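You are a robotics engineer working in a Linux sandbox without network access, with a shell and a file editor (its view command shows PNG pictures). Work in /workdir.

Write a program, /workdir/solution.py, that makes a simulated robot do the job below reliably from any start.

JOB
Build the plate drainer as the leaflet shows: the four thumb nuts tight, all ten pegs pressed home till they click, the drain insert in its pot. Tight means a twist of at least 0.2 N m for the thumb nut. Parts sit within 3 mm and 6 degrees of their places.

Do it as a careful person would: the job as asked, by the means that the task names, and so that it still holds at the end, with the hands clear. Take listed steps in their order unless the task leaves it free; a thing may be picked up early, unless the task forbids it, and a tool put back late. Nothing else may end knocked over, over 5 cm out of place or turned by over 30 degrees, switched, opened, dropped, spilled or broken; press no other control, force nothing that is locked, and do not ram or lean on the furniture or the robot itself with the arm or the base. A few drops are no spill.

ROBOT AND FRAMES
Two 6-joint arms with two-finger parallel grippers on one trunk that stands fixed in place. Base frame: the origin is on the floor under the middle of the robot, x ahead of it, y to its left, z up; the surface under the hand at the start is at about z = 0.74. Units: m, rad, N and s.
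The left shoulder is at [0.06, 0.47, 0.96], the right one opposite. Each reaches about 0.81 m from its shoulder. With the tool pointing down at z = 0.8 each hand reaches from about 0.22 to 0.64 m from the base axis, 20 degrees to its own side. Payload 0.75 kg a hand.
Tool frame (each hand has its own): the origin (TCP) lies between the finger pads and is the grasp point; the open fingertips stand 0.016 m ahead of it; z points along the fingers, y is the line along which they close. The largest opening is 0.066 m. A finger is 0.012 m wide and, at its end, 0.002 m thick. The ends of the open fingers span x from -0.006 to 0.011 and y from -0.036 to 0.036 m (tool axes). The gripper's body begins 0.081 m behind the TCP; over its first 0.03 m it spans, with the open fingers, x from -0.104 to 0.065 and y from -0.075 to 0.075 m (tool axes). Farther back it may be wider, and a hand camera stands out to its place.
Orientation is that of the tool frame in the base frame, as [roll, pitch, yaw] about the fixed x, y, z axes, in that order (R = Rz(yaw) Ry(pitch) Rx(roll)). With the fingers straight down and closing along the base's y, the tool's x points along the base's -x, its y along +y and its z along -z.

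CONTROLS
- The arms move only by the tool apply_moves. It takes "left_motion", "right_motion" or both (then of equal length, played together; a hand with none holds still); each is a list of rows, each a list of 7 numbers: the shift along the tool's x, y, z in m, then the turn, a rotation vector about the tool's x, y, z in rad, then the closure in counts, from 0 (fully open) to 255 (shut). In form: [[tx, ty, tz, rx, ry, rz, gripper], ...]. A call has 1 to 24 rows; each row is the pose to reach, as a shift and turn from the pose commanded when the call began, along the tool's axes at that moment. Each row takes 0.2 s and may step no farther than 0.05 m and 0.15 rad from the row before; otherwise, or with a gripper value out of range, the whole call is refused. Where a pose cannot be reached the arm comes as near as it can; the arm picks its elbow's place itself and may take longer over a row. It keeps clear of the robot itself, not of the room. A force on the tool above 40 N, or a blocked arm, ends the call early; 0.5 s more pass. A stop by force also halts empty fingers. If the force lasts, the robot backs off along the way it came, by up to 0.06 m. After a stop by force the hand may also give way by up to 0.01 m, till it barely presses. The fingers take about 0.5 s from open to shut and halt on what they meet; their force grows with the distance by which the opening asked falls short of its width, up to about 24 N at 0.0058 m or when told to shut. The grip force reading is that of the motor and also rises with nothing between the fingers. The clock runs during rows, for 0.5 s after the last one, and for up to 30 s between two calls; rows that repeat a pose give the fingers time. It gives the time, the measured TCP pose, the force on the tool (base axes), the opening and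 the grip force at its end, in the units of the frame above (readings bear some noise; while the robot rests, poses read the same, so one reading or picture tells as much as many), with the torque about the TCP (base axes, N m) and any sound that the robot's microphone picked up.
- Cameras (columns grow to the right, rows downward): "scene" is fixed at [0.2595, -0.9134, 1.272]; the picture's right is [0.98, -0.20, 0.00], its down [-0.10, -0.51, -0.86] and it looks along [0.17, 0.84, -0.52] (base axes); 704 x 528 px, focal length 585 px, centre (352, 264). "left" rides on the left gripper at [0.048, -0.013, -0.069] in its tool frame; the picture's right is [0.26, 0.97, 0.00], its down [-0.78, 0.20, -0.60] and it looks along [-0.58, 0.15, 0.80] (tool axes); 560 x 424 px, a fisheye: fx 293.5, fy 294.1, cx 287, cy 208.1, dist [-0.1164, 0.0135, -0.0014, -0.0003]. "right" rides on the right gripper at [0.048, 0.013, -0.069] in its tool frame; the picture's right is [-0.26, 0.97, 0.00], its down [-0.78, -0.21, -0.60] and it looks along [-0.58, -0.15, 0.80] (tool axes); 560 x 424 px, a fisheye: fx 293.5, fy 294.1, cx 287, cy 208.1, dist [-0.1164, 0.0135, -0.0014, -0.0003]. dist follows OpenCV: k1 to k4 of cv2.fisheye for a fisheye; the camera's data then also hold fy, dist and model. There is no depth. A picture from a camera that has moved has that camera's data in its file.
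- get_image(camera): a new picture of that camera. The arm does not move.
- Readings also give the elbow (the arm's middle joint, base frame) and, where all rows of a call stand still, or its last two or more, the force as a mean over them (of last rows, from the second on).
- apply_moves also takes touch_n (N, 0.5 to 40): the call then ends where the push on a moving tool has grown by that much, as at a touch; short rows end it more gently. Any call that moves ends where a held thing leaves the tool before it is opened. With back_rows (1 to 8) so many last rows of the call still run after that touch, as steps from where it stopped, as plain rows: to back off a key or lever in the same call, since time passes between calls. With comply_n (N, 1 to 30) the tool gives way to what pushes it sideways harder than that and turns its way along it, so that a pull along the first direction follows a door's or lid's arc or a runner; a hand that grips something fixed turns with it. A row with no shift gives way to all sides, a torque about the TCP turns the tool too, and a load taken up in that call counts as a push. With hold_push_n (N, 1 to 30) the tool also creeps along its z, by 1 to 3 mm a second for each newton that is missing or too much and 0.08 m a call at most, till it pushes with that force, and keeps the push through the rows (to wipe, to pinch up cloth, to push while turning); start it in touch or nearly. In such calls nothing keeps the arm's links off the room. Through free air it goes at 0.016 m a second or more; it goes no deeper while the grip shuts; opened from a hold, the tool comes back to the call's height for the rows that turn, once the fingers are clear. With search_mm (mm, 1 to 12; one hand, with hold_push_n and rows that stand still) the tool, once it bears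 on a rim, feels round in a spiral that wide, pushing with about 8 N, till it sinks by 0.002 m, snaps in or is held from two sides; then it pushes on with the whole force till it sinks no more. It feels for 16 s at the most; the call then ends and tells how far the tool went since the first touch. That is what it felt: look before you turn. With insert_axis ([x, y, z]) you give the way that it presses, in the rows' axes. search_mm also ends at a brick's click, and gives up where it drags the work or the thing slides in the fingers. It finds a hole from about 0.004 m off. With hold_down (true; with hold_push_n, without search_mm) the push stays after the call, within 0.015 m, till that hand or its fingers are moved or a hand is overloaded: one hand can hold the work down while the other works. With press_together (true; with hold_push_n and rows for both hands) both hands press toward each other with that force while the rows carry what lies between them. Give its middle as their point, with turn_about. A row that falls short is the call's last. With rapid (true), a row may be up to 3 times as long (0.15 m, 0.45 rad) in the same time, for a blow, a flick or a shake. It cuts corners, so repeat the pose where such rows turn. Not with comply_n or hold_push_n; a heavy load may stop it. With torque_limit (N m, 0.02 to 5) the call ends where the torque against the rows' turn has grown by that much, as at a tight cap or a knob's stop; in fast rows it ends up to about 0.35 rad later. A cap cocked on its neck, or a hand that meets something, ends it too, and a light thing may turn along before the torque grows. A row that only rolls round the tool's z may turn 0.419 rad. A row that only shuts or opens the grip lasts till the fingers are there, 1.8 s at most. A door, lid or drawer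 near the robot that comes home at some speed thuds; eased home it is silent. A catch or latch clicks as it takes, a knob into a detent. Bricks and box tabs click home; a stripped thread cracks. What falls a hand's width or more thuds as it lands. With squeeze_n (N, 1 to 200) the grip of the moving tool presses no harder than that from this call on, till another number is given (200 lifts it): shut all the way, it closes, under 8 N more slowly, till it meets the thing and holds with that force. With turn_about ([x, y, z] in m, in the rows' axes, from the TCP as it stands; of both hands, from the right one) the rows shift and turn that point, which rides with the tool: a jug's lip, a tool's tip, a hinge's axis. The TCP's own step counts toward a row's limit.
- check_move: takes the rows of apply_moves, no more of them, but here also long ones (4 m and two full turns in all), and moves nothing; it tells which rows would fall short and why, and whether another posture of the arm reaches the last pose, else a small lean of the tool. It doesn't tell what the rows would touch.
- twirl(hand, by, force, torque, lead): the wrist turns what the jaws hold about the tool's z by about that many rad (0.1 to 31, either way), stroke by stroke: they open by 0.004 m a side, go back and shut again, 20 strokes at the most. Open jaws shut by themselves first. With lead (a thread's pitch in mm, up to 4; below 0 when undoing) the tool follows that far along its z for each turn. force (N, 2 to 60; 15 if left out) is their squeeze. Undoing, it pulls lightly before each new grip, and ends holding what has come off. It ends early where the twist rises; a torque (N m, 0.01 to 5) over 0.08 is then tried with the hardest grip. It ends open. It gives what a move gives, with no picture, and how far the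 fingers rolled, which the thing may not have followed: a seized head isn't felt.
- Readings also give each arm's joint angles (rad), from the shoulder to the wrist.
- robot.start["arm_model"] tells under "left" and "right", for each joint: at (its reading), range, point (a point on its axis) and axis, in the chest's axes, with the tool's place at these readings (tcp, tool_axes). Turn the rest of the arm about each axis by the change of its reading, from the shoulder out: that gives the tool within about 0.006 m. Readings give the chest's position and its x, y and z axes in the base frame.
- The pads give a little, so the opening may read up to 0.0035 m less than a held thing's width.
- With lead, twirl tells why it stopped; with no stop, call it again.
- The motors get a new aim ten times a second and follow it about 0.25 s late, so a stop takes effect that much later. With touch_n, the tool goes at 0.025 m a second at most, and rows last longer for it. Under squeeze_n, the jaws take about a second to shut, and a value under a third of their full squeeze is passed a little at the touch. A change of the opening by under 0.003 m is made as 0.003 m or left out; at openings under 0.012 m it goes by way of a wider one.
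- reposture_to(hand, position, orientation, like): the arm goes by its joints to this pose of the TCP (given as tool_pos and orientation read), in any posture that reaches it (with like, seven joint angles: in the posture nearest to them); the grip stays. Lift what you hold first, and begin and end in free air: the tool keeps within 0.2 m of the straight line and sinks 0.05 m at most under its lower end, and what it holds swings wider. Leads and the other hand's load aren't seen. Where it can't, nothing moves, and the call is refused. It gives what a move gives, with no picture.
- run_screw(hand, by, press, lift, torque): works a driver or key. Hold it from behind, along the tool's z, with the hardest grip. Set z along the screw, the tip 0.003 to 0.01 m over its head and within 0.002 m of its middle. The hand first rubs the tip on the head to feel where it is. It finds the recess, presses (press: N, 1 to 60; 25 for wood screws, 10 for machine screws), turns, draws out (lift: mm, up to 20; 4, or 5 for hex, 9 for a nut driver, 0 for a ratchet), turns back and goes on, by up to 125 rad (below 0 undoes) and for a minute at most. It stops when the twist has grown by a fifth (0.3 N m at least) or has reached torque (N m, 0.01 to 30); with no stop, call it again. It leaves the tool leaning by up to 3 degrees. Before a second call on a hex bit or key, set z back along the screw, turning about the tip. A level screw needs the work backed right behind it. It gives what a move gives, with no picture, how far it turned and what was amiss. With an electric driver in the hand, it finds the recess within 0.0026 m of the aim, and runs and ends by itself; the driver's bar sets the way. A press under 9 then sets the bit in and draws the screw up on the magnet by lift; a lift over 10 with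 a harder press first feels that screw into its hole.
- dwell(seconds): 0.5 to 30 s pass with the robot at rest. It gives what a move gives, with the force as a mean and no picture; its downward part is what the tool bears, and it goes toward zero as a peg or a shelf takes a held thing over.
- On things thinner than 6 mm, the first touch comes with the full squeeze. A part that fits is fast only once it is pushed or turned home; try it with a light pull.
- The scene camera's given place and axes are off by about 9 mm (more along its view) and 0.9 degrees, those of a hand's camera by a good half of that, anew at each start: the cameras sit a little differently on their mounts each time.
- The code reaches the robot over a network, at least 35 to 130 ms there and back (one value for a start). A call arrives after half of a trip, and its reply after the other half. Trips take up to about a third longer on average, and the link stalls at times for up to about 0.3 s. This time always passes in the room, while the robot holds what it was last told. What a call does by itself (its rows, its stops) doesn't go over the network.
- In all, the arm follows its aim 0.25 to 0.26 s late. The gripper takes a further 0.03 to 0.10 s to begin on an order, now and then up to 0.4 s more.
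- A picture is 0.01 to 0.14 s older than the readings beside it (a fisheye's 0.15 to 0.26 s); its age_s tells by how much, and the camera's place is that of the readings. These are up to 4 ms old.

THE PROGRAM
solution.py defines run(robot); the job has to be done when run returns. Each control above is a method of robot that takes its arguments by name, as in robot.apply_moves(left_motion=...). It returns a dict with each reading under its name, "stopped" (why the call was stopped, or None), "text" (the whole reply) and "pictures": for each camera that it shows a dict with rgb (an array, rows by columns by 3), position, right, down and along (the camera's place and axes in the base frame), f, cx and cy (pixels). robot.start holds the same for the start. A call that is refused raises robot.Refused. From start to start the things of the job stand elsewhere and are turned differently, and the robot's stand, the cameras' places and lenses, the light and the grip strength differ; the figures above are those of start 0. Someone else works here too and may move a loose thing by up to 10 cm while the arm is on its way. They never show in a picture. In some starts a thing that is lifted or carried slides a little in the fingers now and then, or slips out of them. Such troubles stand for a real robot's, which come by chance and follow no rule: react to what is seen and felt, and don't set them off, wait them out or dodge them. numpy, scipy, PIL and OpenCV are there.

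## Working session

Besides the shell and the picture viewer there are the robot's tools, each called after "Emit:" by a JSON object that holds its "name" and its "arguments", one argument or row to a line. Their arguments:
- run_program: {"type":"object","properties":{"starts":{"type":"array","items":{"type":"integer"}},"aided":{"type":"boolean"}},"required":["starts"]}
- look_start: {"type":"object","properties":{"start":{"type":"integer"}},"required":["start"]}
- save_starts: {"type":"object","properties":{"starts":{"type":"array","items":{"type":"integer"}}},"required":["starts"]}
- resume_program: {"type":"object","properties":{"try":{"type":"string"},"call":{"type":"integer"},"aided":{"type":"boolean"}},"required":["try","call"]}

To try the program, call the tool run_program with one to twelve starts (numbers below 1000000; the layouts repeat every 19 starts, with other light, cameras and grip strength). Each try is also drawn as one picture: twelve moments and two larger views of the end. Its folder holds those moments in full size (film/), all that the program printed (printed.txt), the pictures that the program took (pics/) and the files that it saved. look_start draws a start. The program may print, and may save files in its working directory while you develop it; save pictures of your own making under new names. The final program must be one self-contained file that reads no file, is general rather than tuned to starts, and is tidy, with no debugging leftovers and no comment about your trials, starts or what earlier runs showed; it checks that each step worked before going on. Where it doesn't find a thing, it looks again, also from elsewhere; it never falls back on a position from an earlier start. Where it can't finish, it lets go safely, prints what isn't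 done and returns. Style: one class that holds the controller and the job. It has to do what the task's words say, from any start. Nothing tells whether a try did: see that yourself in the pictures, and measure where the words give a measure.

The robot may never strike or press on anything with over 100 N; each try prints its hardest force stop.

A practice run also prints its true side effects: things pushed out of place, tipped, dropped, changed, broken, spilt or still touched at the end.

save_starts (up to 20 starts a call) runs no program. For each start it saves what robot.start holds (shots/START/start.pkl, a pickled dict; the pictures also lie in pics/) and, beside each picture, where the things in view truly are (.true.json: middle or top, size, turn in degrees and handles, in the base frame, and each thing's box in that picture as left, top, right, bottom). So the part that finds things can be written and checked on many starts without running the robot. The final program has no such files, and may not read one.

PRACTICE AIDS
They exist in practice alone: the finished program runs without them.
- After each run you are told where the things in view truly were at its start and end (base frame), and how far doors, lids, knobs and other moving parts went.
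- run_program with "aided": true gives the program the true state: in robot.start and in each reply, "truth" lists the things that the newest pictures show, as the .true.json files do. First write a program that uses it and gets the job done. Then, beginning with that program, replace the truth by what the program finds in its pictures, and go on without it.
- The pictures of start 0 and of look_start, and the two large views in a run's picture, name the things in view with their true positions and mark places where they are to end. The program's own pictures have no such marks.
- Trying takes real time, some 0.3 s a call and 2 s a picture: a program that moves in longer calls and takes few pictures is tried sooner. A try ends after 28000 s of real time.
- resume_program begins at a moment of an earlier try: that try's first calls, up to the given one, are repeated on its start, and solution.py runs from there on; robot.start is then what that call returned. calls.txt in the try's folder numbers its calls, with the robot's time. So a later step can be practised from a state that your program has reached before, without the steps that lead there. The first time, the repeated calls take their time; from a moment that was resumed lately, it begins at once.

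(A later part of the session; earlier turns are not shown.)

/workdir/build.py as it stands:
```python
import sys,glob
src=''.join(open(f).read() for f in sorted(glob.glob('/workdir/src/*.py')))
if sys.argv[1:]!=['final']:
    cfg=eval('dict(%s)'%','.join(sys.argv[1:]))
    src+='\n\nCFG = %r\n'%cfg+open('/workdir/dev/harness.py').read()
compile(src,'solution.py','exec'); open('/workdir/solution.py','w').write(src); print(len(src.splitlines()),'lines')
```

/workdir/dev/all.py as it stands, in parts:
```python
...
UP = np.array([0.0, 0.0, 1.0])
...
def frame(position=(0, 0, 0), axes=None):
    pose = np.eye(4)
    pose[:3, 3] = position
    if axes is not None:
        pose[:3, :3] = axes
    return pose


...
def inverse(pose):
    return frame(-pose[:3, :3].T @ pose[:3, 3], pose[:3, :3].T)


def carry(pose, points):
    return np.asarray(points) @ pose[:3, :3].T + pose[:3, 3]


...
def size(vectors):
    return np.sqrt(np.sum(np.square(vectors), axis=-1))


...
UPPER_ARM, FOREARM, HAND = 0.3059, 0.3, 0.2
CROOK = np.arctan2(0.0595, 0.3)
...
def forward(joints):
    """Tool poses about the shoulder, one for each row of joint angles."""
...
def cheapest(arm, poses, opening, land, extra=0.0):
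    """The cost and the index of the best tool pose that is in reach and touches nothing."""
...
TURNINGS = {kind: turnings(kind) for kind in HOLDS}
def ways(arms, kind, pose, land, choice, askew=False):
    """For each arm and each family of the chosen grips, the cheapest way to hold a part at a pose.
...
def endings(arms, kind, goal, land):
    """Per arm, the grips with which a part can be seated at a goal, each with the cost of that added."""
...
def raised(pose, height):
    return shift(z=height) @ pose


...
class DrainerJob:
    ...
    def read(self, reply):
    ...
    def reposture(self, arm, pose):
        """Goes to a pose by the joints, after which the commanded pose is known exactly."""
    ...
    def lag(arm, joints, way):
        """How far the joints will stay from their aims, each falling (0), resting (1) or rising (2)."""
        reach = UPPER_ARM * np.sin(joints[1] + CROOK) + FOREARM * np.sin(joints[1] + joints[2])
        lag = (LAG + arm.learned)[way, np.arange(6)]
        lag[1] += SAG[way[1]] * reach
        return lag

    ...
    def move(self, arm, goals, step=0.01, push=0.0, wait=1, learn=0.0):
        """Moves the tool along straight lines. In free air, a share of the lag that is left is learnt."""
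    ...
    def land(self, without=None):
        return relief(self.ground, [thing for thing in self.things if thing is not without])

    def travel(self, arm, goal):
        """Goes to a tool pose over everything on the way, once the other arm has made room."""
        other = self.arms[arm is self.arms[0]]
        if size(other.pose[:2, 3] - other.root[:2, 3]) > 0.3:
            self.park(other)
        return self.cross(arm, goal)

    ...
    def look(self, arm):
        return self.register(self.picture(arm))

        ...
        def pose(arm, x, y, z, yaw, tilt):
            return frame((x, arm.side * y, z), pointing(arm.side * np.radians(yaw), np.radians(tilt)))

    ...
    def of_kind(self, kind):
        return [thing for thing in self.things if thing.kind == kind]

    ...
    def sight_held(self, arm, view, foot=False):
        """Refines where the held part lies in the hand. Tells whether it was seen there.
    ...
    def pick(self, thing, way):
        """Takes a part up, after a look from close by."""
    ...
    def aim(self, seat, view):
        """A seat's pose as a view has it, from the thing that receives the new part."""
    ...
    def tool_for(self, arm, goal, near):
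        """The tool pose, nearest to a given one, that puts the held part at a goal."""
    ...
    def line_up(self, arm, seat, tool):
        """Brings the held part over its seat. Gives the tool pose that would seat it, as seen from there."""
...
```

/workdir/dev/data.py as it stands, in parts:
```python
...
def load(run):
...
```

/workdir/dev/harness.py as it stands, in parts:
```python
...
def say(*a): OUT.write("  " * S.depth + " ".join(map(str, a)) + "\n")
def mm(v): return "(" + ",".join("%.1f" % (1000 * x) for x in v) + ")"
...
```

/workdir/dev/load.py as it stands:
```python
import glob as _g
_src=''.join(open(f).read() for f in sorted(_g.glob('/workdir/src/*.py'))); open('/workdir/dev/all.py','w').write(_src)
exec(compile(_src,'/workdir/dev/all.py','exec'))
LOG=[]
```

```bash
cd /workdir && cat src/c_vision.py src/d_find.py
```

```text
# ---------------------------------------------------------------- pictures

# Per look: the colour mix whose step locates an edge, and the log-colour mix
# in which the inside has to exceed the outside, with the excess that is enough.
LOOKS = {
    "grey": ((-1, 0, 1), (-1, 0, 1), 0.15),
    "white": (None, (-1, 0, 1), 0.10),
    "green": ((-1, 1, 0), (-1, 1, 0), 0.12),
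    "hole": ((-1, 0, 0), (-1, 0, 0), 0.20),
    "bright": ((0.3, 0.3, 0.4), (0, 0, 1), 0.20),
    "wood": (None, (1, 0, -1), 0.10),
    "pale": (None, (-0.5, 0, 1), 0.10),
    "any": (None, None, 0),
}


def pixels(lens, points):
    """Where points in a fisheye camera's frame fall in its picture."""
    off_axis = np.hypot(points[..., 0], points[..., 1]) + 1e-12
    angle = np.minimum(np.arctan2(off_axis, points[..., 2]), 1.5)
    square = angle * angle
    k = lens["dist"]
    scale = angle * (1 + square * (k[0] + square * (k[1] + square * (k[2] + square * k[3]))))
    scale /= off_axis
    return np.stack([lens["cx"] + lens["f"] * scale * points[..., 0],
                     lens["cy"] + lens["fy"] * scale * points[..., 1]], -1)


def sample(image, places, border=0):
    return cv2.remap(image, places.astype(np.float32), None, cv2.INTER_LINEAR,
                     borderMode=cv2.BORDER_CONSTANT, borderValue=border)


def outline(part, seen_from, spacing):
    """Points along a piece's silhouette in the camera's frame, with outward normals."""
    corners = carry(seen_from, part.points)
    ranges = size(corners)
    sights = corners / ranges[:, None]
    middle = unit(sights.mean(0))
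    across = unit(np.array([middle[2], 0, -middle[0]]))
    plane = sights @ np.c_[across, np.cross(middle, across)]
    plane /= np.maximum(sights @ middle, 0.05)[:, None]
    first = cv2.convexHull(plane.astype(np.float32), returnPoints=False)[:, 0]
    second = np.roll(first, -1)
    lengths = size(sights[second] - sights[first]) + 1e-9
    ends = np.cumsum(lengths)
    count = int(np.clip(ends[-1] / spacing, 12, 240))
    along = (np.arange(count) + 0.5) * ends[-1] / count
    side = np.searchsorted(ends, along)
    rest = (ends[side] - along) / lengths[side]
    first, second = first[side], second[side]
    near, far = rest / ranges[first], (1 - rest) / ranges[second]
    points = (near[:, None] * corners[first] + far[:, None] * corners[second])
    normals = unit(np.cross(sights[first], sights[second]))
    return points / (near + far)[:, None], -normals * np.sign(normals @ middle)[:, None]


def paint(image, lens, seen_from, part, value, margin=2):
    """Fills a piece's silhouette."""
    if carry(seen_from, part.points)[:, 2].max() > 0:
        points, normals = outline(part, seen_from, 0.02)
        border = pixels(lens, unit(points) + normals * margin / lens["f"])
        cv2.fillPoly(image, [np.round(border).astype(np.int32)], float(value))


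def cover_up(view, things):
    """Marks where things lie in a view, each piece by the height of its top."""
    view.cover = view.hand.copy()
    layers = [(carry(thing.pose, part.points)[:, 2].max(), inverse(view.camera) @ thing.pose, part)
              for thing in things for part in SHAPES[thing.kind] if part.solid]
    for top, seen_from, part in sorted(layers, key=lambda layer: layer[0]):
        paint(view.cover, view.lens, seen_from, part, top)
    np.maximum(view.cover, view.hand, out=view.cover)


def edge_profiles(view, parts, pose, reach):
    """How much like its edge the picture looks across each visible point of the outline."""
    seen_from = inverse(view.camera) @ pose
    focal = view.lens["f"]
    steps = np.arange(-reach - 3, reach + 4) / focal
    found = []
    for index, part in enumerate(parts):
        if not part.look:
            continue
        if part.facing:
            centre = carry(seen_from, part.points.mean(0))
            if -part.facing * unit(centre) @ seen_from[:3, 2] < 0.25:
                continue
        points, normals = outline(part, seen_from, 4 / focal)
        world = carry(view.camera, points)
        sights = unit(points)
        places = pixels(view.lens, sights[:, None] + steps[:, None] * normals[:, None])
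        cover = sample(view.cover, places, 9.0)
        shown = cover[:, reach + 3] < world[:, 2] + 0.004
        if not shown.any():
            continue
        colour = sample(view.rgb, places[shown])
        sums = np.cumsum(np.pad(colour, ((0, 0), (1, 0), (0, 0))), 1)
        inside, outside = (sums[:, 3:-4] - sums[:, :-7]) / 3, (sums[:, 7:] - sums[:, 4:-3]) / 3
        drop = colour[:, 2:-4] - colour[:, 4:-2]
        locate, test, enough = LOOKS[part.look]
        strength = size(drop) / 1.7 if locate is None else np.maximum(drop @ locate, 0)
        strength /= (inside + outside).mean(-1) / 2 + 15
        if test is not None:
            strength *= np.clip(np.log((inside + 6) / (outside + 6)) @ test / enough, 0, 1)
        strength *= cover[shown][:, 3:-3] < 5
        turned = normals[shown] @ view.camera[:3, :3].T * (focal / size(points[shown]))[:, None]
        slopes = np.c_[turned, np.cross(world[shown] - pose[:3, 3], turned)]
        found.append((strength, slopes, np.full(len(slopes), part.weight),
                      np.full(len(slopes), index), places[shown][:, 3:-3]))
    return found


def best_edges(strength, expected, spread):
    """Per profile, the strongest edge near the expected offset: its offset and its certainty."""
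    reach = strength.shape[1] // 2
    offsets = np.arange(-reach + 1, reach)
    before, here, after = strength[:, :-2], strength[:, 1:-1], strength[:, 2:]
    peaks = here * ((here >= before) & (here > after))
    best = np.argmax(peaks * np.exp(-0.5 * ((offsets - expected[:, None]) / spread) ** 2), 1)
    rows = np.arange(len(best))
    before, here, after = before[rows, best], here[rows, best], after[rows, best]
    fine = np.clip(0.5 * (after - before) / np.maximum(2 * here - before - after, 1e-6), -0.5, 0.5)
    peak = peaks[rows, best]
    return offsets[best] + fine, peak ** 2 / (peak ** 2 + 0.05 ** 2)


def lever(arm):
    """Restates a nudge about one point as a nudge about another that lies so far from it."""
    return np.block([[np.eye(3), np.cross(np.eye(3), arm).T], [np.zeros((3, 3)), np.eye(3)]])


def fit(parts, pose, views, doubt, reaches=(10, 6, 4), about=None):
    """Fits a shape's pose to the edges in some views, from a guess with the given doubt."""
    spread = lever(np.zeros(3) if about is None else about - pose[:3, 3]) / np.array(doubt)[:, None]
    guess, prior = pose, spread.T @ spread
    result = Record(pose=pose, score=0.0, count=0, info=prior, scores=np.zeros(len(parts)))
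    for stage, reach in enumerate(reaches):
        found = [row for view in views for row in edge_profiles(view, parts, pose, reach)]
        if not found:
            return result
        strength, slopes, weight, index, places = (np.concatenate(column) for column in zip(*found))
        step, earlier = np.zeros(6), gap(guess, pose)
        last = stage == len(reaches) - 1
        for spread in np.geomspace(reach * 0.7, 1.5 if last else reach * 0.3, 5):
            offset, certainty = best_edges(strength, slopes @ step, spread)
            for _ in range(2):
                miss = offset - slopes @ step
                trust = weight * certainty / (1 + (2 * miss / spread) ** 2) ** 2 / spread ** 2
                info = slopes.T * trust @ slopes
                step = np.linalg.solve(info + prior, slopes.T @ (trust * offset) - prior @ earlier)
        pose = nudged(pose, step)
    miss = offset - slopes @ step
    match = certainty * np.exp(-0.5 * (miss / 1.2) ** 2)
    counts = np.bincount(index, minlength=len(parts))
    return Record(pose=pose, score=match @ weight / weight.sum(), count=len(match), info=info + prior,
                  scores=np.bincount(index, match, len(parts)) / np.maximum(counts, 1))


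def flatten(view, image, height, xs, ys):
    """A picture as seen from straight above, on a level plane; rows run along x."""
    grid = np.stack(np.broadcast_arrays(xs[:, None], ys[None, :], height), -1)
    places = pixels(view.lens, carry(inverse(view.camera), grid))
    return sample(image, places), sample(view.cover, places, 9.0) < height


def tint(view, mix):
    return (np.log(view.rgb + 6) @ np.float32(mix)).astype(np.float32)


def box_kernel(length, width, yaw, cell, span):
    reach = np.arange(-span, span + 1) * cell
    along = reach[:, None] * np.cos(yaw) + reach * np.sin(yaw)
    across = reach * np.cos(yaw) - reach[:, None] * np.sin(yaw)
    kernel = (np.clip((length / 2 - np.abs(along)) / cell + 0.5, 0, 1)
              * np.clip((width / 2 - np.abs(across)) / cell + 0.5, 0, 1))
    return kernel.astype(np.float32)


def under(image, kernel):
    return cv2.filter2D(image.astype(np.float32), -1, kernel, borderType=cv2.BORDER_CONSTANT)


def spot_base(view, around, span, swing):
    """The likeliest level pose of the grey base on the wooden top, near a guess."""
    cell = 0.004
    steps = np.arange(-0.2 - span, 0.2 + span, cell)
    xs, ys = around[0, 3] + steps, around[1, 3] + steps
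    warmth, shown = flatten(view, tint(view, (1, 0, -1)), TABLE + 0.008, xs, ys)
    if shown.sum() < 500:
        return None
    grey = np.clip(np.percentile(warmth[shown], 75) - warmth - 0.15, 0, 0.3) * shown
    near = (np.abs(steps) < span)[:, None] & (np.abs(steps) < span)
    best, place = 0.08, None
    for yaw in heading(around[:, 0]) + np.arange(-swing, swing + 0.01, 0.04):
        inner, edge, outer = (box_kernel(0.335 + more, 0.170 + more, yaw, cell, 52)
                              for more in (-0.05, 0, 0.035))
        means = [under(grey, band) / (under(shown, band) + 0.15 * band.sum())
                 for band in (edge - 0.8 * inner, outer - edge)]
        score = (means[0] - means[1]) * near
        i, j = np.unravel_index(score.argmax(), score.shape)
        if score[i, j] > best:
            best, place = score[i, j], frame((xs[i], ys[j], TABLE), rot(UP * yaw))
    return place


def find_fingers(views, mount):
    """Where the open fingers are seen, against where the camera's given mount would put them."""
    stack = np.array([view.rgb for view in views])
    warmth = np.square(np.maximum(stack[..., :1] - stack[..., 2:], 1))
    steady = [Record(lens=views[0].lens, rgb=(stack * warmth).sum(0) / warmth.sum(0), camera=mount,
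                     cover=np.maximum(views[0].blank, -0.034))]
    parts, doubt = finger_shape(0.066), [0.008] * 3 + [0.006] * 3
    tries = [fit(parts, shift(x, y, z), steady, doubt, (16, 8, 4))
             for x in (-0.007, 0, 0.007) for y in (-0.004, 0.004) for z in (-0.007, 0, 0.007)]
    return max(tries, key=lambda found: found.score)


# ---------------------------------------------------------------- finding things

CELL = 0.003
XS, YS = np.arange(0.15, 0.85, CELL), np.arange(-0.72, 0.72, CELL)
WARM, GREEN, COOL, PALE, DARK = (1, 0, -1), (-0.8, 1, -0.2), (-1, 0, 1), (-1, 1, 0), (-1, 0, 0)

# How things stand out from above: tint, height, length, width, and the band round them.
# Under DARK, the length is that between the two stud holes.
SIGNS = {
    "pot": [(GREEN, 0.785, 0.075, 0.075, 0.030), (GREEN, 0.760, 0.060, 0.060, 0.030)],
    "peg": [(GREEN, 0.827, 0.009, 0.009, 0.008), (GREEN, 0.752, 0.011, 0.011, 0.008),
            (GREEN, 0.850, 0.009, 0.009, 0.008)],
    "nut": [(GREEN, 0.753, 0.018, 0.018, 0.012), (GREEN, 0.787, 0.018, 0.018, 0.012)],
    "rail": [(DARK, 0.767, 0.208, 0.006, 0.006), (DARK, 0.758, 0.208, 0.006, 0.006),
             (WARM, 0.759, 0.240, 0.030, 0.010)],
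    "bearer": [(DARK, 0.757, 0.090, 0.006, 0.006), (DARK, 0.766, 0.090, 0.006, 0.006),
               (WARM, 0.755, 0.128, 0.028, 0.010)],
    "insert": [(COOL, 0.750, 0.040, 0.040, 0.015), (COOL, 0.756, 0.100, 0.012, 0.015)],
    "board": [(PALE, 0.750, 0.310, 0.200, 0.020), (COOL, 0.750, 0.310, 0.200, 0.020)],
}


def top_view(views, mix, height):
    """The tint of a level plane as all views together show it, and where it is shown."""
    total, weights = np.zeros((2, len(XS), len(YS)), np.float32)
    for view in views:
        x, y, z = view.camera[:3, 3]
        rows, columns = np.abs(XS - x) < 0.42, np.abs(YS - y) < 0.42
        image, shown = flatten(view, tint(view, mix), height, XS[rows], YS[columns])
        ranges = (XS[rows, None] - x) ** 2 + (YS[columns] - y) ** 2 + (z - height) ** 2
        weight = shown * (z - height) ** 2 / ranges ** 2 * (ranges < 0.25)
        total[np.ix_(rows, columns)] += weight * image
        weights[np.ix_(rows, columns)] += weight
    return total / (weights + 1e-3), weights > 0.5


def patches(image, shown, length, width, band, count):
    """Places and headings of the plain oblongs that stand out most on all their sides."""
    best, headings = np.zeros((2,) + image.shape)
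    span = int((np.hypot(length, width) / 2 + 2 * band) / CELL)
    steps = np.arange(-span, span + 1)
    layers = np.dstack([shown, image * shown, image ** 2 * shown])
    for yaw in np.arange(0, np.pi, 0.016 / length) if length > width else [0.0]:
        inner = box_kernel(length, width, yaw, CELL, span)
        area, inside, square = np.moveaxis(under(layers, inner / inner.sum()), -1, 0)
        inside, square = inside / (area + 1e-4), square / (area + 1e-4)
        drops = []
        for turn, sides in ((0, (length + 2 * band, width)), (np.pi / 2, (length, width + 2 * band))):
            flanks = box_kernel(*sides, yaw, CELL, span) - inner
            ahead = steps[:, None] * np.cos(yaw + turn) + steps * np.sin(yaw + turn) > 0
            for flank in (flanks * ahead, flanks * ~ahead):
                seen, total = np.moveaxis(under(layers[..., :2], flank / flank.sum()), -1, 0)
                drops.append((inside * seen - total) / (seen + 0.05))
        score = np.average(np.sort(drops, 0), 0, (3, 3, 1, 0)) * np.clip(2 * area - 0.4, 0, 1)
        if length > width:
            score /= 1 + 8 * np.sqrt(np.abs(square - inside ** 2))
        headings[score > best] = yaw
        np.maximum(best, score, out=best)
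    found = []
    while len(found) < count and best.max() > 0.01:
        i, j = np.unravel_index(best.argmax(), best.shape)
        yaw = headings[i, j]
        found.append((XS[i], YS[j], yaw))
        along = (XS[:, None] - XS[i]) * np.cos(yaw) + (YS - YS[j]) * np.sin(yaw)
        across = (YS - YS[j]) * np.cos(yaw) - (XS[:, None] - XS[i]) * np.sin(yaw)
        best[(np.abs(along) < 0.6 * length + 0.005) & (np.abs(across) < 0.6 * width + 0.005)] = 0
    return found


def likely_places(views, count, mix, height, length, width, band):
    image, shown = top_view(views, mix, height)
    if not shown.any():
        return []
    if mix is DARK:
        holes = np.array(patches(image, shown, width, width, band, 80)).reshape(-1, 3)
        return [(*(one + other)[:2] / 2, heading(one - other)) for index, one in enumerate(holes)
                for other in holes[:index] if abs(size(one - other) - length) < 0.0045][:count + 25]
    if mix is not PALE:
        image = np.maximum(image, np.median(image[shown]))
    return patches(image, shown, length, width, band, count + 8)


def postures(kind, x, y, yaw, height):
    """The ways in which a part may lie at a place, the usual one first."""
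    facing = rot(UP * yaw)
    if kind in ("bearer", "rail"):
        return [frame((x, y, height), facing @ rot((roll, pitch, 0))) @ shift(z=-0.008)
                for roll, pitch in [(0, 0), (0, 0.1), (0, -0.1), (0.4, 0), (-0.4, 0)]] + [
            frame((x, y, height), facing @ rot((side * np.pi / 2, 0, 0))) for side in (1, -1)]
    if kind == "board":
        return [frame((x, y, TABLE + 0.005), facing)]
    if kind == "insert" and height > 0.753:
        return [frame((x, y, 0.758), facing @ rot(UP * end) @ rot((0, 1.75, 0))) for end in (0, np.pi)]
    if kind == "peg" and height < 0.8:
        return [frame((x, y, height), rot(UP * a) @ rot((0, np.pi / 2, 0))) @ shift(z=-0.034)
                for a in np.arange(0, 6.2, np.pi / 12)]
    seen_at = {"insert": -0.048, "peg": 0.034, "nut": 0.002, "pot": height - 0.785}[kind]
    tilts = {"nut": (0.7, np.pi / 2, np.pi), "peg": ()}.get(kind, (0.25,))
    return [frame((x, y, height), rot(tilt * np.array([np.cos(a), np.sin(a), 0]))) @ shift(z=-seen_at)
            for tilt in (0,) + tilts for a in (np.arange(0, 6.2, np.pi / 4) if tilt % np.pi else [0])]


def views_of(views, point, count):
    """The views that show a point from nearest."""
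    shown = []
    for view in views:
        seen = carry(inverse(view.camera), point)
        cover = sample(view.cover, pixels(view.lens, seen)[None, None], 9.0)[0, 0]
        if seen[2] > 0 and cover < point[2] + 0.02:
            shown.append(view)
    return sorted(shown, key=lambda view: size(view.camera[:3, 3] - point))[:count]


def best_posture(kind, guesses, views):
    """The best fit from several guesses. Lying level is preferred where it fits about as well."""
    reaches = (24, 14, 8, 4) if kind == "pot" else (9, 5, 4)
    height = 0.002 if kind == "board" else 0.005
    best, level = None, bool(lean(guesses[0]) < 0.01)
    for index, guess in enumerate(guesses[:level] + guesses * (kind != "board")):
        tilt = 0.01 if level and index == 0 else 0.1 if kind in ("rail", "peg") else 0.2
        result = fit(SHAPES[kind], guess, views, [0.008, 0.008, height, tilt, tilt, 0.1], reaches)
        result.score -= 0.04 * (level and index > 0)
        if best is None or result.score > best.score:
            best = result
        if best.score > 0.76 or (index == 1 and best.score < 0.12):
            break
    return best


def discover(kind, count, views, known, enough):
    """Up to so many new things of a kind that fit well enough, given those that are known."""
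    def is_new(result):
        if kind == "board" and abs(result.pose[1, 3]) < 0.15:
            return False
        return result.count > 20 and underside(kind, result.pose) > TABLE - 0.006 and all(
            size(result.pose[:3, 3] - other.pose[:3, 3]) > (0.15 if kind == "board" else 0.014)
            for other in known + found if other.kind != "base" and (other.kind == "board") == (kind == "board"))

    found, doubtful = [], []
    for sign in SIGNS[kind]:
        for view in views:
            cover_up(view, known + found)
        for x, y, yaw in likely_places(views, count, *sign):
            near = views_of(views, np.array([x, y, sign[1]]), 5)
            result = best_posture(kind, postures(kind, x, y, yaw, sign[1]), near)
            if result.score > 0.56 and is_new(result):
                found.append(Record(kind=kind, pose=result.pose, seat=None))
                if len(found) == count:
                    return found
            else:
                doubtful.append(result)
    for result in sorted(doubtful, key=lambda result: -result.score):
        if len(found) < count and result.score > enough and is_new(result):
            found.append(Record(kind=kind, pose=result.pose, seat=None))
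    return found


def table_bounds(views, middle):
    """How far ahead the wooden top begins, and the line on which the leaflet stands at its back."""
    warmth = top_view(views, WARM, TABLE)[0]
    rises, xs = warmth[4:] - warmth[:-4], XS[2:-2]
    edge = xs[np.argmax(np.median(rises[:, np.abs(YS - middle) < 0.3], 1) * (xs < 0.42))]
    behind = np.abs(xs - edge - 0.4) < 0.05
    sides = middle + np.linspace(-0.15, 0.15, 6)
    feet = [xs[np.argmin(np.median(rises[:, np.abs(YS - y) < 0.03], 1) * behind)] for y in sides]
    slope, start = siegelslopes(feet, sides)
    return edge, slope, start
```

```bash
cd /workdir && grep -l "search_mm" -r runs/*/calls.txt runs/*/*.py 2>/dev/null | head -20; ls runs/033_start19; head -c 600 runs/033_start19/calls.txt; grep -h "^ *X" runs/031_start19/log.txt | head -5; for r in 028 029 030 031 032; do echo $r; grep -c "> enter" runs/${r}_start19/log.txt; grep "< enter" runs/${r}_start19/log.txt | awk '{printf "%s ", substr($3,1,1)}'; echo; done
```

```text
calls.txt
film
film.png
log.txt
looks.pkl
pics
printed.txt
solution.py
steps.npy
1 1.5 s reposture_to
2 3.0 s reposture_to
3 4.0 s apply_moves
4 4.0 s get_image
5 4.2 s get_image
6 5.8 s apply_moves
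7 5.9 s get_image
8 6.0 s get_image
9 7.6 s apply_moves
10 7.7 s get_image
11 7.8 s get_image
12 10.2 s apply_moves
13 10.3 s get_image
14 10.4 s get_image
15 13.0 s apply_moves
16 13.1 s get_image
17 13.2 s get_image
18 16.0 s apply_moves
19 16.1 s get_image
20 16.2 s get_image
21 19.0 s apply_moves
22 19.1 s get_image
23 19.2 s get_image
24 21.8 s apply_moves
25 21.9 s get_image
26 22.0 s get_image
27 23.8 s apply_moves
28 24.0 s get_image
29 24.1 s get_image
30 26.3 s apply_X 0 aim (0.0,0.0) down (-0.8,-0.8,-0.1)
X   touch True d (-3.8,-2.5,0.2) plane (-3.8,-2.4) axis (27.7,7.4) inhand (3.7,0.9,0.5) 0.503
X 1 aim (-0.0,0.0) down (2.0,2.2,0.8)
X   touch True d (1.0,0.6,-1.0) plane (0.6,0.2) axis (19.5,20.2) inhand (3.7,0.9,0.4) 0.525
X 2 aim (-0.0,-0.0) down (1.4,0.3,-1.2)
028
0

029
11
T T F F F F F T T T T 
030
0

031
0

032
0
```

```bash
cd /workdir && cat ex/land.py ex/x.py; cat dev/t7.py
```

```text
arm=job.arms[1]; rng=np.random.default_rng(0); R=[]
for name,xy,tilt in (('far',(.422,.080),.52),('mid',(.34,-.03),.26)):
    out=heading(np.array(xy)-arm.root[:2,3]); tool=frame((*xy,.90),pointing(out,tilt))
    job.travel(arm,tool); home=arm.joints
    for k in range(70):
        q0=arm.joints; mid=job.lag(arm,q0,np.ones(6,int))
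        d=rng.uniform(0,1,6)*[.009,0,.022,0,.014,0]*np.where(rng.uniform(-.012,.012,6)>q0-home,1,-1)*(rng.uniform(0,1,6)<.7)
        aim=q0-mid+d; job.send([(arm,[arm.shoulder@forward(aim)[0]]*(1+k%2))])
        R.append(np.r_[name=='far',k%2,d,arm.joints-q0])
np.save('steps.npy',np.array(R))
job.open_seats=[s for s in seats() if s.name in('peg 1 of the far row','peg 3 of the far row','peg 5 of the far row','pot','insert')]
job.run()
import sys,glob,os,pickle,zlib
exec(open('/workdir/dev/load.py').read())
np.set_printoptions(precision=1,suppress=True,linewidth=200)
rows=[]
P=lambda r,h: frame(r[h+'_tool_pos'],Rotation.from_euler('xyz',r[h+'_orientation']).as_matrix())
for f in sorted(glob.glob('runs/0[23]*/looks.pkl')):
    D=pickle.load(open(f,'rb')); run=f.split('/')[1]; cmd={}; last={}
    src=open(f'runs/{run}/solution.py').read(); cfg=eval(src[src.index('CFG = ')+6:].split('\n')[0])
    if cfg.get('resume'):
        J=pickle.loads(zlib.decompress(open(cfg['resume'],'rb').read()))
        for a in J['arms']: cmd[a.name]=a.command; last[a.name]=a.joints
    for n,name,kw,r in D['calls']:
        for h,s in (('left',1),('right',-1)):
            sh=inverse(shift(.06,s*.47,.96)); q=backward(sh@P(r,h))[0][0]
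            if name=='reposture_to' and kw['hand']==h: cmd[h]=frame(kw['position'],Rotation.from_euler('xyz',kw['orientation']).as_matrix())
            if r.get('stopped') or 'short by' in r['text']: cmd.pop(h,None)
            elif h+'_motion' in kw and h in cmd:
                path=np.array([cmd[h]]+[cmd[h]@twist(np.array(x[:6])) for x in kw[h+'_motion']]); cmd[h]=path[-1]; A=backward(sh@path)[0]
                rows.append(dict(run=run,n=n,h=h,A=A,q=q,q0=last[h],F=r[h+'_wrist_force'],w=r[h+'_grip_width'],T=sh@P(r,h)))
            last[h]=q
pickle.dump(rows,open('dev/cache/lag.pkl','wb')); print(len(rows))
import matplotlib; matplotlib.use('Agg'); import matplotlib.pyplot as plt
fig,ax=plt.subplots(2,3,figsize=(16,10))
for j,a in zip(range(5),ax.flat):
    for m in rows:
        A=m['A'][:,j]; dq=m['q'][j]-m['q0'][j]
        if abs(dq)<.012 or len(A)<4: continue
        d=np.diff(A)*np.sign(dq)
        if d[1:].min()<-.002: continue
        q=m['q']; e=UPPER_ARM*np.sin(q[1]+CROOK); w=e+FOREARM*np.sin(q[1]+q[2]); t=size(m['T'][:2,3]-.1*m['T'][:2,2])
        x=[t,t,t-e,t-w,t-w][j]
        a.plot(x,1000*(q[j]-A[-1]),('o' if m['h']=='left' else '+'),color='r' if dq>0 else 'b',ms=3+3*(abs(dq)>.15),alpha=.5)
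    a.set_title(str(j)); a.grid()
plt.tight_layout(); plt.savefig('v/s.png',dpi=90)
```

```bash
cd /workdir && cat > ex/seek.py <<'EOF'
rng=np.random.default_rng(1)
def offs(arm,seat,tag):
    v=job.look(arm); ok=job.sight_held(arm,v,True); g=job.aim(seat,v)
    foot=carry(arm.held.pose,[0,0,-.0425]); d=foot-carry(g,[0,0,-.0425+seat.depth])
    say('X',tag,ok,'d',mm(d),'axis',mm(arm.held.pose[:2,2]),'inhand',mm(carry(arm.in_hand,[0,0,.031])),'%.3f'%np.arctan2(-arm.in_hand[0,2],-arm.in_hand[2,2]),'base',mm(job.base.pose[:2,3]))
    return g
seat=job.open_seats[0]; land=job.land()
ends=endings(job.arms,'peg',job.base.pose@seat.pose,land)
loose=sorted([t for t in job.of_kind('peg') if not t.seat],key=lambda t:size(t.pose[:2,3]-job.base.pose[:2,3]))
way,thing=min([(w,t) for t in loose[:4] for w in ways(job.arms,'peg',t.pose,land,lambda a:ends[a.name],True)[:1]],key=lambda o:o[0].cost)
job.pick(thing,way); arm=way.arm
goal=job.base.pose@seat.pose; tools=goal@TURNINGS['peg']@inverse(arm.in_hand); c,i=cheapest(arm,tools,.013,job.land(thing)); tool=job.tool_for(arm,goal,tools[i])
job.travel(arm,raised(tool,seat.depth+.024))
for k in range(7):
    tool=job.line_up(arm,seat,tool)
    if tool is None: break
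    a=rng.uniform(0,6.28); o=.0025*np.array([np.cos(a),np.sin(a),0])
    mouth=frame(o)@raised(tool,seat.depth)
    job.move(arm,[raised(mouth,.004),raised(mouth,-.001)],step=.0045)
    say('X',k,'aim',mm(o[:2]),'down',mm(arm.pose[:3,3]-mouth[:3,3]))
    offs(arm,seat,'  touch')
    r=job.read(job.robot.apply_moves(**{arm.name+'_motion':[[0,0,0,0,0,0,255]]*2},hold_push_n=(3,6)[k%2],search_mm=4,insert_axis=(arm.pose[:3,:3].T@-UP).tolist()))
    say('X',r['stopped'],r['text'][:500].replace('\n',' | ')); say('X  now',mm(arm.pose[:3,3]-mouth[:3,3]))
    offs(arm,seat,'  after')
    arm.command=arm.reading
    job.move(arm,[raised(arm.pose,tool[2,3]+seat.depth+.012-arm.pose[2,3])],step=.006,wait=2)
    job.reposture(arm,raised(arm.pose,.004))
EOF
python3 build.py "resume='/workdir/runs/027_start19/ck/217.pkl'" "script='/workdir/ex/seek.py'"
```

```text
1865 lines
```

Emit:
{"name": "resume_program", "arguments": {
  "try": "027_start19",
  "call": 217
}}

```text
start 19: the program ran to its end; ended at 458 s after 54 calls; force stops 0; side effects: drainer peg0 is still touched; drainer peg0 does not stay where it was left; picture: runs/034_start19/film.png
truly, at the start (base frame, m): drainer base middle [0.523, -0.039, 0.764], turned -96.0 degrees; short bearer middle [0.327, -0.031, 0.748], turned 66.0 degrees; peg rail middle [0.477, 0.285, 0.759], turned -2.0 degrees; short bearer middle [0.554, 0.216, 0.758], turned -2.0 degrees; peg rail middle [0.52, 0.363, 0.759], turned 11.0 degrees; cutlery pot middle [0.312, -0.386, 0.786], turned 99.0 degrees; drain insert middle [0.354, -0.294, 0.8], turned 57.0 degrees; thumb nut middle [0.447, -0.513, 0.747], turned -42.0 degrees; thumb nut middle [0.337, -0.21, 0.747], turned -84.0 degrees; thumb nut middle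 [0.608, -0.245, 0.751], turned -2.0 degrees; thumb nut middle [0.396, -0.486, 0.747], turned 95.0 degrees; plate peg middle [0.425, -0.279, 0.792], turned -90.0 degrees; plate peg middle [0.425, -0.317, 0.792], turned -90.0 degrees; plate peg middle [0.425, -0.355, 0.792], turned -90.0 degrees; plate peg middle [0.425, -0.393, 0.792], turned -90.0 degrees; plate peg middle [0.425, -0.431, 0.792], turned -90.0 degrees
truly, at the end (base frame, m): drainer base middle [0.379, -0.022, 0.764], turned -91.0 degrees; short bearer middle [0.377, -0.088, 0.754], turned -1.0 degrees; peg rail middle [0.335, 0.017, 0.771], turned -91.0 degrees; short bearer middle [0.381, 0.121, 0.754], turned -1.0 degrees; peg rail middle [0.424, 0.015, 0.771], turned -91.0 degrees; cutlery pot middle [0.312, -0.386, 0.786], turned 99.0 degrees; drain insert middle [0.354, -0.294, 0.8], turned 57.0 degrees; thumb nut middle [0.447, -0.513, 0.747], turned -42.0 degrees; thumb nut middle [0.337, -0.21, 0.747], turned -84.0 degrees; thumb nut middle [0.608, -0.245, 0.751], turned -2.0 degrees; thumb nut middle [0.423, -0.089, 0.787], turned 116.0 degrees; plate peg middle [0.427, 0.078, 0.83], turned 162.0 degrees; plate peg middle [0.425, -0.317, 0.792], turned -90.0 degrees; plate peg middle [0.425, -0.355, 0.792], turned -90.0 degrees; plate peg middle [0.425, -0.393, 0.792], turned -90.0 degrees; plate peg middle [0.425, -0.431, 0.792], turned -90.0 degrees
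calls 271 sim 458 wall 327
```

```bash
cd /workdir && grep "^ *X" runs/034_start19/log.txt | cut -c1-420
```

```text
X 0 aim (-2.5,-0.2) down (-0.0,-1.1,-0.3)
X   touch True d (-2.8,-2.6,0.7) axis (-9.0,3.1) inhand (4.1,1.2,-1.4) 0.480 base (374.3,-20.6)
X None time_s: 369.9 | left_tool_pos: [0.2902, 0.4192, 1.0244] | left_orientation: [-3.123, 0.021, 3.124] | left_wrist_force: [0.6, -0.1, -1.0] | left_mean force: [0.09, -0.02, 0.06] | left_ft_torque: [0.0, 0.0, -0.01] | left_grip_width: 0.0405 | left_grasp_force: 0.0 | left_joint angles: [0.204, -0.417, 0.0, 2.103, 0.016, 1.431, 0.183] | left_elbow: [-0.0059, 0.4841, 1.2581] | right_tool_pos: [0.4222, 0.0852, 0.8522
X  now (2.1,-3.6,-6.7)
X   after False d (-2.0,-4.2,-5.6) axis (7.2,-4.7) inhand (4.1,1.2,-1.4) 0.480 base (374.5,-20.9)
X 1 aim (2.4,-0.8) down (-1.3,2.0,-4.2)
X   touch True d (-0.1,-1.2,-2.5) axis (9.4,11.5) inhand (0.3,0.4,-2.6) 0.498 base (374.4,-20.9)
X None time_s: 393.4 | left_tool_pos: [0.2902, 0.4192, 1.0244] | left_orientation: [-3.123, 0.021, 3.124] | left_wrist_force: [0.9, 0.4, -1.0] | left_mean force: [0.1, 0.04, -0.07] | left_ft_torque: [0.03, -0.02, 0.0] | left_grip_width: 0.0405 | left_grasp_force: 0.1 | left_joint angles: [0.204, -0.417, 0.0, 2.103, 0.016, 1.431, 0.183] | left_elbow: [-0.0059, 0.4841, 1.2581] | right_tool_pos: [0.4244, 0.0893, 0.8479]
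X  now (1.9,3.5,-9.1)
X   after True d (0.7,-1.0,-3.8) axis (73.6,68.7) inhand (-4.6,0.1,-4.7) 0.607 base (373.8,-21.3)
X 2 aim (1.5,2.0) down (-0.4,0.2,-1.3)
X   touch True d (0.9,1.3,-0.9) axis (-9.8,-9.6) inhand (-1.3,-0.0,-9.0) 0.523 base (373.6,-21.2)
X stopped in row 2 (right hand): it sank and bears again, or is held from two sides; the commanded pose is now the measured one time_s: 406.4 | left_tool_pos: [0.2902, 0.4192, 1.0245] | left_orientation: [-3.123, 0.021, 3.124] | left_wrist_force: [1.0, 0.1, -0.9] | left_mean force: [0.13, -0.08, 0.03] | left_ft_torque: [0.0, -0.04, -0.01] | left_grip_width: 0.0405 | left_grasp_force: 0.0 | left_joint angles: [0.204, 
X  now (-0.5,0.3,-9.9)
X   after True d (2.9,4.0,-7.2) axis (-66.5,-65.2) inhand (-0.6,0.4,-10.7) 0.458 base (374.2,-20.8)
X 3 aim (2.4,-0.8) down (0.9,0.1,-1.2)
X   touch True d (2.8,-1.2,-0.9) axis (5.0,10.2) inhand (-1.2,0.5,-10.2) 0.559 base (374.0,-21.4)
X None time_s: 430.2 | left_tool_pos: [0.2902, 0.4192, 1.0245] | left_orientation: [-3.123, 0.021, 3.124] | left_wrist_force: [0.0, 0.2, -0.7] | left_mean force: [0.07, 0.05, -0.05] | left_ft_torque: [-0.03, 0.02, -0.02] | left_grip_width: 0.0405 | left_grasp_force: 0.0 | left_joint angles: [0.204, -0.417, 0.0, 2.103, 0.016, 1.431, 0.183] | left_elbow: [-0.0059, 0.4841, 1.2581] | right_tool_pos: [0.4273, 0.0915, 0.84
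X  now (3.9,1.6,-7.4)
X   after True d (5.3,1.7,-5.2) axis (22.7,0.1) inhand (-2.9,0.0,-11.0) 0.581 base (374.0,-21.7)
X 4 aim (-0.9,2.3) down (1.1,-0.1,-1.7)
X   touch True d (-2.3,-0.3,-0.7) axis (45.8,64.0) inhand (-7.1,0.2,-11.6) 0.685 base (374.4,-21.4)
X None time_s: 454.1 | left_tool_pos: [0.2902, 0.4192, 1.0245] | left_orientation: [-3.123, 0.021, 3.124] | left_wrist_force: [-0.9, -0.2, 1.2] | left_mean force: [-0.03, 0.02, -0.02] | left_ft_torque: [0.01, 0.01, -0.01] | left_grip_width: 0.0405 | left_grasp_force: 0.0 | left_joint angles: [0.204, -0.417, 0.0, 2.103, 0.016, 1.431, 0.183] | left_elbow: [-0.0059, 0.4841, 1.2581] | right_tool_pos: [0.42, 0.0969, 0.840
X  now (1.4,4.2,-4.7)
X   after True d (-2.2,-0.4,-0.1) axis (78.4,184.1) inhand (-12.4,0.7,-10.0) 0.813 base (373.9,-21.9)
```

```bash
cd /workdir && grep "^ *X" runs/031_start19/log.txt | sed 's/^ *//' | paste - - | cut -c1-150 | head -24; dev/lg 029_start19 'install peg 1' 90 130
```

```text
X 0 aim (0.0,0.0) down (-0.8,-0.8,-0.1)	X   touch True d (-3.8,-2.5,0.2) plane (-3.8,-2.4) axis (27.7,7.4) inhand (3.7,0.9,0.5) 0.503
X 1 aim (-0.0,0.0) down (2.0,2.2,0.8)	X   touch True d (1.0,0.6,-1.0) plane (0.6,0.2) axis (19.5,20.2) inhand (3.7,0.9,0.4) 0.525
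X 2 aim (-0.0,-0.0) down (1.4,0.3,-1.2)	X   touch True d (-2.4,-1.8,-0.5) plane (-2.6,-2.1) axis (47.3,26.5) inhand (2.9,0.8,-0.1) 0.644
X 3 aim (0.0,-0.0) down (0.1,-0.4,-1.3)	X   touch True d (0.5,-0.1,-1.7) plane (-0.4,-1.1) axis (-1.3,-5.1) inhand (2.9,0.7,-0.1) 0.637
X 4 aim (0.0,-0.0) down (0.3,-0.2,-1.0)	X   touch True d (-1.1,-2.5,-1.1) plane (-1.7,-3.1) axis (25.9,35.7) inhand (2.4,0.6,0.5) 0.696
X 5 aim (0.0,0.0) down (0.6,0.7,-0.4)	X   touch True d (1.0,1.3,-0.8) plane (0.6,0.8) axis (3.3,4.4) inhand (2.1,0.6,1.1) 0.699
X 6 aim (-0.0,0.0) down (1.0,0.5,1.8)	X   touch True d (1.9,1.3,1.3) plane (2.6,2.1) axis (-1.5,0.7) inhand (2.0,0.5,1.4) 0.704
X 7 aim (-0.0,-0.0) down (0.7,1.3,3.0)	X   touch True d (0.2,0.5,5.4) plane (3.3,3.9) axis (-10.3,-10.1) inhand (2.0,0.5,1.4) 0.703
> install peg 1 of the far row
> pick peg@(421.3,-278.6,792.6) l0 right a-0.52 r0.0 o30 c2.7
#218 335.0 R17 (419.7,-279.6,866.9) s0.503 q-2.74 F[3,1,3] Tz0.01 w50.4
- sight_loose peg@(421.3,-278.6,792.6) l0 = True [1 fits s0.79 n88 d(0.8,-0.8,0.5) r(-6.1,0.7,0.9)]
#220 336.6 R2 (421.0,-280.1,857.2) s0.503 q-2.74 F[1,0,4] Tz-0.02 w29.2
#221 338.0 R4 (421.0,-280.3,827.9) s0.500 q-2.75 F[1,0,2] Tz0.02 w29.2
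#222 339.3 R1 (421.0,-280.1,828.0) s0.500 q-2.75 F[-7,-3,1] Tz0.03 w10.6
#223 341.3 R7 (421.9,-280.1,866.1) s0.505 q-2.74 F[0,0,-5] Tz-0.03 w10.6
- holding right = True 
> fit_in right peg 1 of the far row
#224 346.0 R20 (421.4,78.1,878.7) s0.567 q-0.02 F[-9,-13,0] Tz0.05 w10.6
#225 347.4 R4 (421.8,79.1,879.2) s0.567 q-0.02 F[-7,-12,0] Tz0.00 w10.6
> line_up right peg 1 of the far row (423.6,80.7,843.8)l29
#226 349.0 R5 (423.2,79.6,860.3) s0.566 q-0.02 F[2,3,4] Tz0.09 w10.6
- holding right = True 
- sight_held right = True [1 fits s0.70 n94 d(-0.7,0.1,-0.1) r(10.6,0.9,-4.9)]
- sight_base  = (375.9,-20.4,739.7)l0 [1 fits s0.74 n81 d(0.1,1.0,-0.3) r(-1.0,0.3,-1.9)]
- aim peg 1 of the far row = (423.1,80.4,808.5)l0 [2 fits s0.74 n81 d(0.1,1.0,-0.3) r(-1.0,0.3,-1.9)]
> enter right peg 1 of the far row (423.8,80.6,842.8)l29 [[ 0.     0.   ]
[-0.001  0.   ]
[ 0.     0.   ]]
#228 351.1 R7 (421.7,80.0,853.9) s0.564 q-0.02 F[-5,-8,6] Tz-0.04 w10.6
> sink right (423.8,80.6,849.8)l29
#229 352.3 R3 (422.2,80.1,850.9) s0.562 q-0.02 F[4,5,7] Tz0.01 w10.6
#230 353.6 R1 (421.2,79.5,848.2) s0.562 q-0.01 F[4,4,0] Tz0.01 w23.5
#231 355.2 R5 (415.6,73.1,886.1) s0.560 q-0.01 F[-2,-1,-5] Tz0.02 w23.5
> press peg@(423.2,80.6,817.1) l0 peg 1 of the far row
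#232 359.9 R20 (288.9,-421.3,1021.0) s0.348 q0.26 F[6,2,4] Tz0.01 w23.5
#233 360.7 R1 (288.8,-421.3,1020.8) s0.348 q0.26 F[6,2,3] Tz-0.05 w23.5
#234 361.5 rep L0 (287.5,422.1,1024.0) s0.351 q-0.18 F[1,-1,-2] Tz0.02 w40.5
#235 365.5 L17 (424.7,77.4,894.7) s0.555 q0.04 F[0,0,3] Tz-0.01 w35.4
- sight_base  = (375.8,-19.4,740.0)l0 [1 fits s0.71 n130 d(-0.2,1.0,0.0) r(1.6,0.0,2.0)]
- aim peg 1 of the far row = (422.2,81.9,809.5)l0 [2 fits s0.73 n117 d(44.8,38.0,31.2) r(4.9,0.3,0.6)]
- standing left peg@(423.2,80.6,817.1) l0 peg 1 of the far row = 0.007522 
#237 367.0 L1 (424.6,77.4,894.5) s0.555 q0.04 F[1,0,0] Tz0.02 w0.0
#238 368.4 L4 (424.5,80.8,877.4) s0.548 q0.04 F[2,-1,4] Tz0.01 w0.0
#239 369.8 L4 (425.5,79.4,873.0) s0.547 q0.04 F[2,-3,10] Tz0.01 w0.0
#240 370.9 L3 (425.3,79.6,871.9) s0.547 q0.04 F[-4,6,12] Tz-0.01 w0.0
#241 372.1 L3 (424.8,80.1,867.4) s0.547 q0.04 F[5,-4,22] Tz0.03 w0.0 HEARD snap
#242 373.7 L5 (424.8,79.9,885.0) s0.552 q0.04 F[0,1,-5] Tz0.01 w0.0
#243 375.8 L7 (426.5,78.0,891.3) s0.554 q0.04 F[1,0,-2] Tz0.03 w36.1
- sight_base  = (376.4,-19.5,740.3)l0 [1 fits s0.68 n132 d(0.6,-0.1,0.3) r(0.2,0.3,-0.2)]
- aim peg 1 of the far row = (422.7,81.8,809.6)l0 [2 fits s0.70 n117 d(45.5,36.9,31.4) r(3.8,0.7,-1.5)]
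- standing left peg@(422.9,81.6,809.0) l0 peg 1 of the far row = 0.003047 
#245 377.2 L1 (427.0,77.6,892.4) s0.554 q0.04 F[-3,3,-1] Tz0.01 w0.0
#246 378.8 L5 (423.4,79.7,873.2) s0.548 q0.03 F[3,-3,4] Tz0.03 w0.0
#247 380.0 L3 (423.6,79.5,871.7) s0.548 q0.03 F[2,-2,2] Tz-0.03 w0.0
#248 381.4 L4 (422.9,81.3,889.3) s0.552 q0.04 F[-1,0,-5] Tz0.03 w0.0
#249 383.5 L7 (424.5,80.5,888.2) s0.551 q0.04 F[-8,8,0] Tz0.01 w36.1
- sight_base  = (376.1,-19.3,740.1)l0 [1 fits s0.69 n134 d(-0.3,0.2,0.1) r(0.6,0.1,-0.5)]
- aim peg 1 of the far row = (422.5,81.6,809.4)l0 [2 fits s0.71 n110 d(44.7,36.8,31.2) r(3.4,0.5,-1.3)]
- standing left peg@(423.5,81.5,809.0) l0 peg 1 of the far row = 0.002812 
CHECKPOINT 250 t 384 wall 86
> install peg 3 of the far row
> pick peg@(471.3,-316.7,792.3) l0 right a-0.52 r0.0 o30 c1.2
#251 387.7 L17 (291.0,420.7,1020.3) s0.353 q-0.18 F[6,-2,3] Tz0.03 w36.1
#252 392.6 R20 (470.1,-317.1,872.9) s0.471 q-2.10 F[0,1,2] Tz-0.02 w49.5
#253 393.8 R3 (469.6,-317.1,868.3) s0.471 q-2.10 F[-3,-1,3] Tz-0.01 w49.5
- sight_loose peg@(471.3,-316.7,792.3) l0 = True [1 fits s0.77 n81 d(0.6,-0.7,0.7) r(-0.4,-1.1,1.4)]
#255 394.9 R2 (470.9,-317.2,859.0) s0.471 q-2.11 F[1,0,3] Tz-0.01 w29.4
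#256 395.9 R2 (470.8,-315.3,857.7) s0.471 q-2.11 F[6,0,1] Tz-0.02 w29.4
#257 397.2 R4 (470.0,-316.2,828.6) s0.465 q-2.15 F[2,0,3] Tz-0.02 w29.4
#258 398.6 R1 (469.9,-316.7,828.3) s0.465 q-2.15 F[8,0,1] Tz0.01 w10.8
#259 400.6 R7 (469.4,-317.7,867.9) s0.470 q-2.10 F[-1,1,-6] Tz-0.02 w10.8
- holding right = True 
> fit_in right peg 3 of the far row
#260 404.8 R18 (423.3,18.4,879.9) s0.520 q-0.12 F[-6,-9,3] Tz0.01 w10.8
> line_up right peg 3 of the far row (422.7,19.0,844.3)l29
#261 406.4 R5 (422.7,17.7,861.7) s0.516 q-0.12 F[1,3,4] Tz-0.04 w10.8
- holding right = True 
- sight_held right = True [1 fits s0.74 n96 d(-0.3,0.3,0.0) r(3.7,8.5,-1.1)]
- sight_base  = (375.2,-19.4,740.6)l0 [1 fits s0.78 n99 d(-0.8,-0.0,0.6) r(1.4,-1.0,2.1)]
- aim peg 3 of the far row = (420.8,16.5,809.6)l0 [2 fits s0.78 n99 d(-0.8,-0.0,0.6) r(1.4,-1.0,2.1)]
> enter right peg 3 of the far row (421.6,17.1,844.8)l30 [[ 0.     0.   ]
[-0.001  0.   ]
[ 0.     0.   ]]
#263 408.7 R8 (421.2,18.2,855.0) s0.510 q-0.14 F[2,5,6] Tz-0.02 w10.8
> sink right (421.6,17.1,851.8)l30
#264 409.9 R3 (422.6,20.7,854.1) s0.512 q-0.13 F[-7,-10,5] Tz0.07 w10.8
#265 411.2 R1 (422.3,20.5,852.1) s0.512 q-0.13 F[1,1,-1] Tz-0.01 w23.7
#266 413.0 R6 (418.4,12.9,890.9) s0.511 q-0.11 F[0,-1,-5] Tz0.05 w23.7
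> press peg@(421.0,17.7,818.2) l0 peg 3 of the far row
#267 415.4 R9 (418.9,15.6,897.7) s0.561 q0.05 F[-7,-11,-1] Tz-0.01 w35.7
- sight_base  = (375.4,-20.5,740.6)l0 [1 fits s0.78 n110 d(0.2,-1.1,0.6) r(1.0,0.2,0.2)]
- aim peg 3 of the far row = (420.9,16.6,809.7)l0 [2 fits s0.78 n110 d(0.2,-1.1,0.6) r(1.0,0.2,0.2)]
#269 417.1 R5 (418.2,14.4,924.7) s0.568 q0.05 F[-1,-2,-5] Tz-0.03 w35.7
> find_again peg@(421.1,16.7,818.2) l0
> search peg [0.4211 0.0167 0.8182]
#270 421.6 R19 (288.6,-419.4,1021.6) s0.349 q0.27 F[-2,0,1] Tz0.00 w35.7
#271 426.2 L20 (419.4,49.2,923.0) s0.542 q1.44 F[-7,9,-1] Tz-0.02 w66.0
```

```bash
cd /workdir && cat > dev/t9.py <<'EOF'
import pickle
exec(open('/workdir/dev/load.py').read())
np.set_printoptions(precision=1,suppress=True,linewidth=200)
rows=pickle.load(open('dev/cache/lag.pkl','rb'))
for j in range(6):
  for sg in (-1,1):
    X=[];Y=[]
    for m in rows:
        A=m['A'][:,j]; dq=m['q'][j]-m['q0'][j]
        if dq*sg<.008 or len(A)<3: continue
        d=np.diff(A)*sg
        if d[1:].min()<-.002: continue
        q=m['q']; T=m['T']; mid=T[:3,3]-.1*T[:3,2]; out=np.array([np.cos(q[0]),np.sin(q[0]),0])
        e=UPPER_ARM*np.sin(q[1]+CROOK); w=e+FOREARM*np.sin(q[1]+q[2]); t=mid@out
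        dz=(forward(q+np.eye(6)[j]*1e-5)[0]@[0,0,-.1,1]-T@[0,0,-.1,1])[2]/1e-5
        X.append([1,-dz if j else t]); Y.append(1000*(q[j]-A[-1]))
    X=np.array(X);Y=np.array(Y)
    r=least_squares(lambda p:X@p-Y,[0,0],loss='cauchy',f_scale=2); res=X@r.x-Y
    print(j,sg,len(Y),r.x,'x range',np.percentile(X[:,1],[5,50,95])*1000,'mad sd %.1f'%(1.48*np.median(abs(res))))
EOF
./py dev/t9.py
```

```text
0 -1 222 [ 2.6 -0.9] x range [232.9 470.2 553.7] mad sd 2.3
0 1 194 [-4.8  4.5] x range [233.1 466.2 566.8] mad sd 2.2
1 -1 390 [ 0.7 91.4] x range [232.8 447.9 554.5] mad sd 3.4
1 1 441 [-6.4 22.1] x range [345.  487.4 573.6] mad sd 3.9
2 -1 252 [ 6.2 19.9] x range [215.7 283.2 324.4] mad sd 5.6
2 1 418 [-7.2 22.3] x range [202.1 277.8 324.2] mad sd 4.5
3 -1 197 [ 1.2 78.8] x range [-31.7   1.2  23.4] mad sd 2.9
3 1 211 [-1.5 70.7] x range [-31.9 -10.6  15.8] mad sd 3.2
4 -1 517 [4.  9.4] x range [-14.1   3.4  51. ] mad sd 5.2
4 1 378 [-3.6 73.2] x range [-20.3   0.2  24.1] mad sd 4.2
5 -1 401 [3.1 0. ] x range [-0.  0.  0.] mad sd 4.8
5 1 382 [-3.9  0. ] x range [-0. -0.  0.] mad sd 5.0
```

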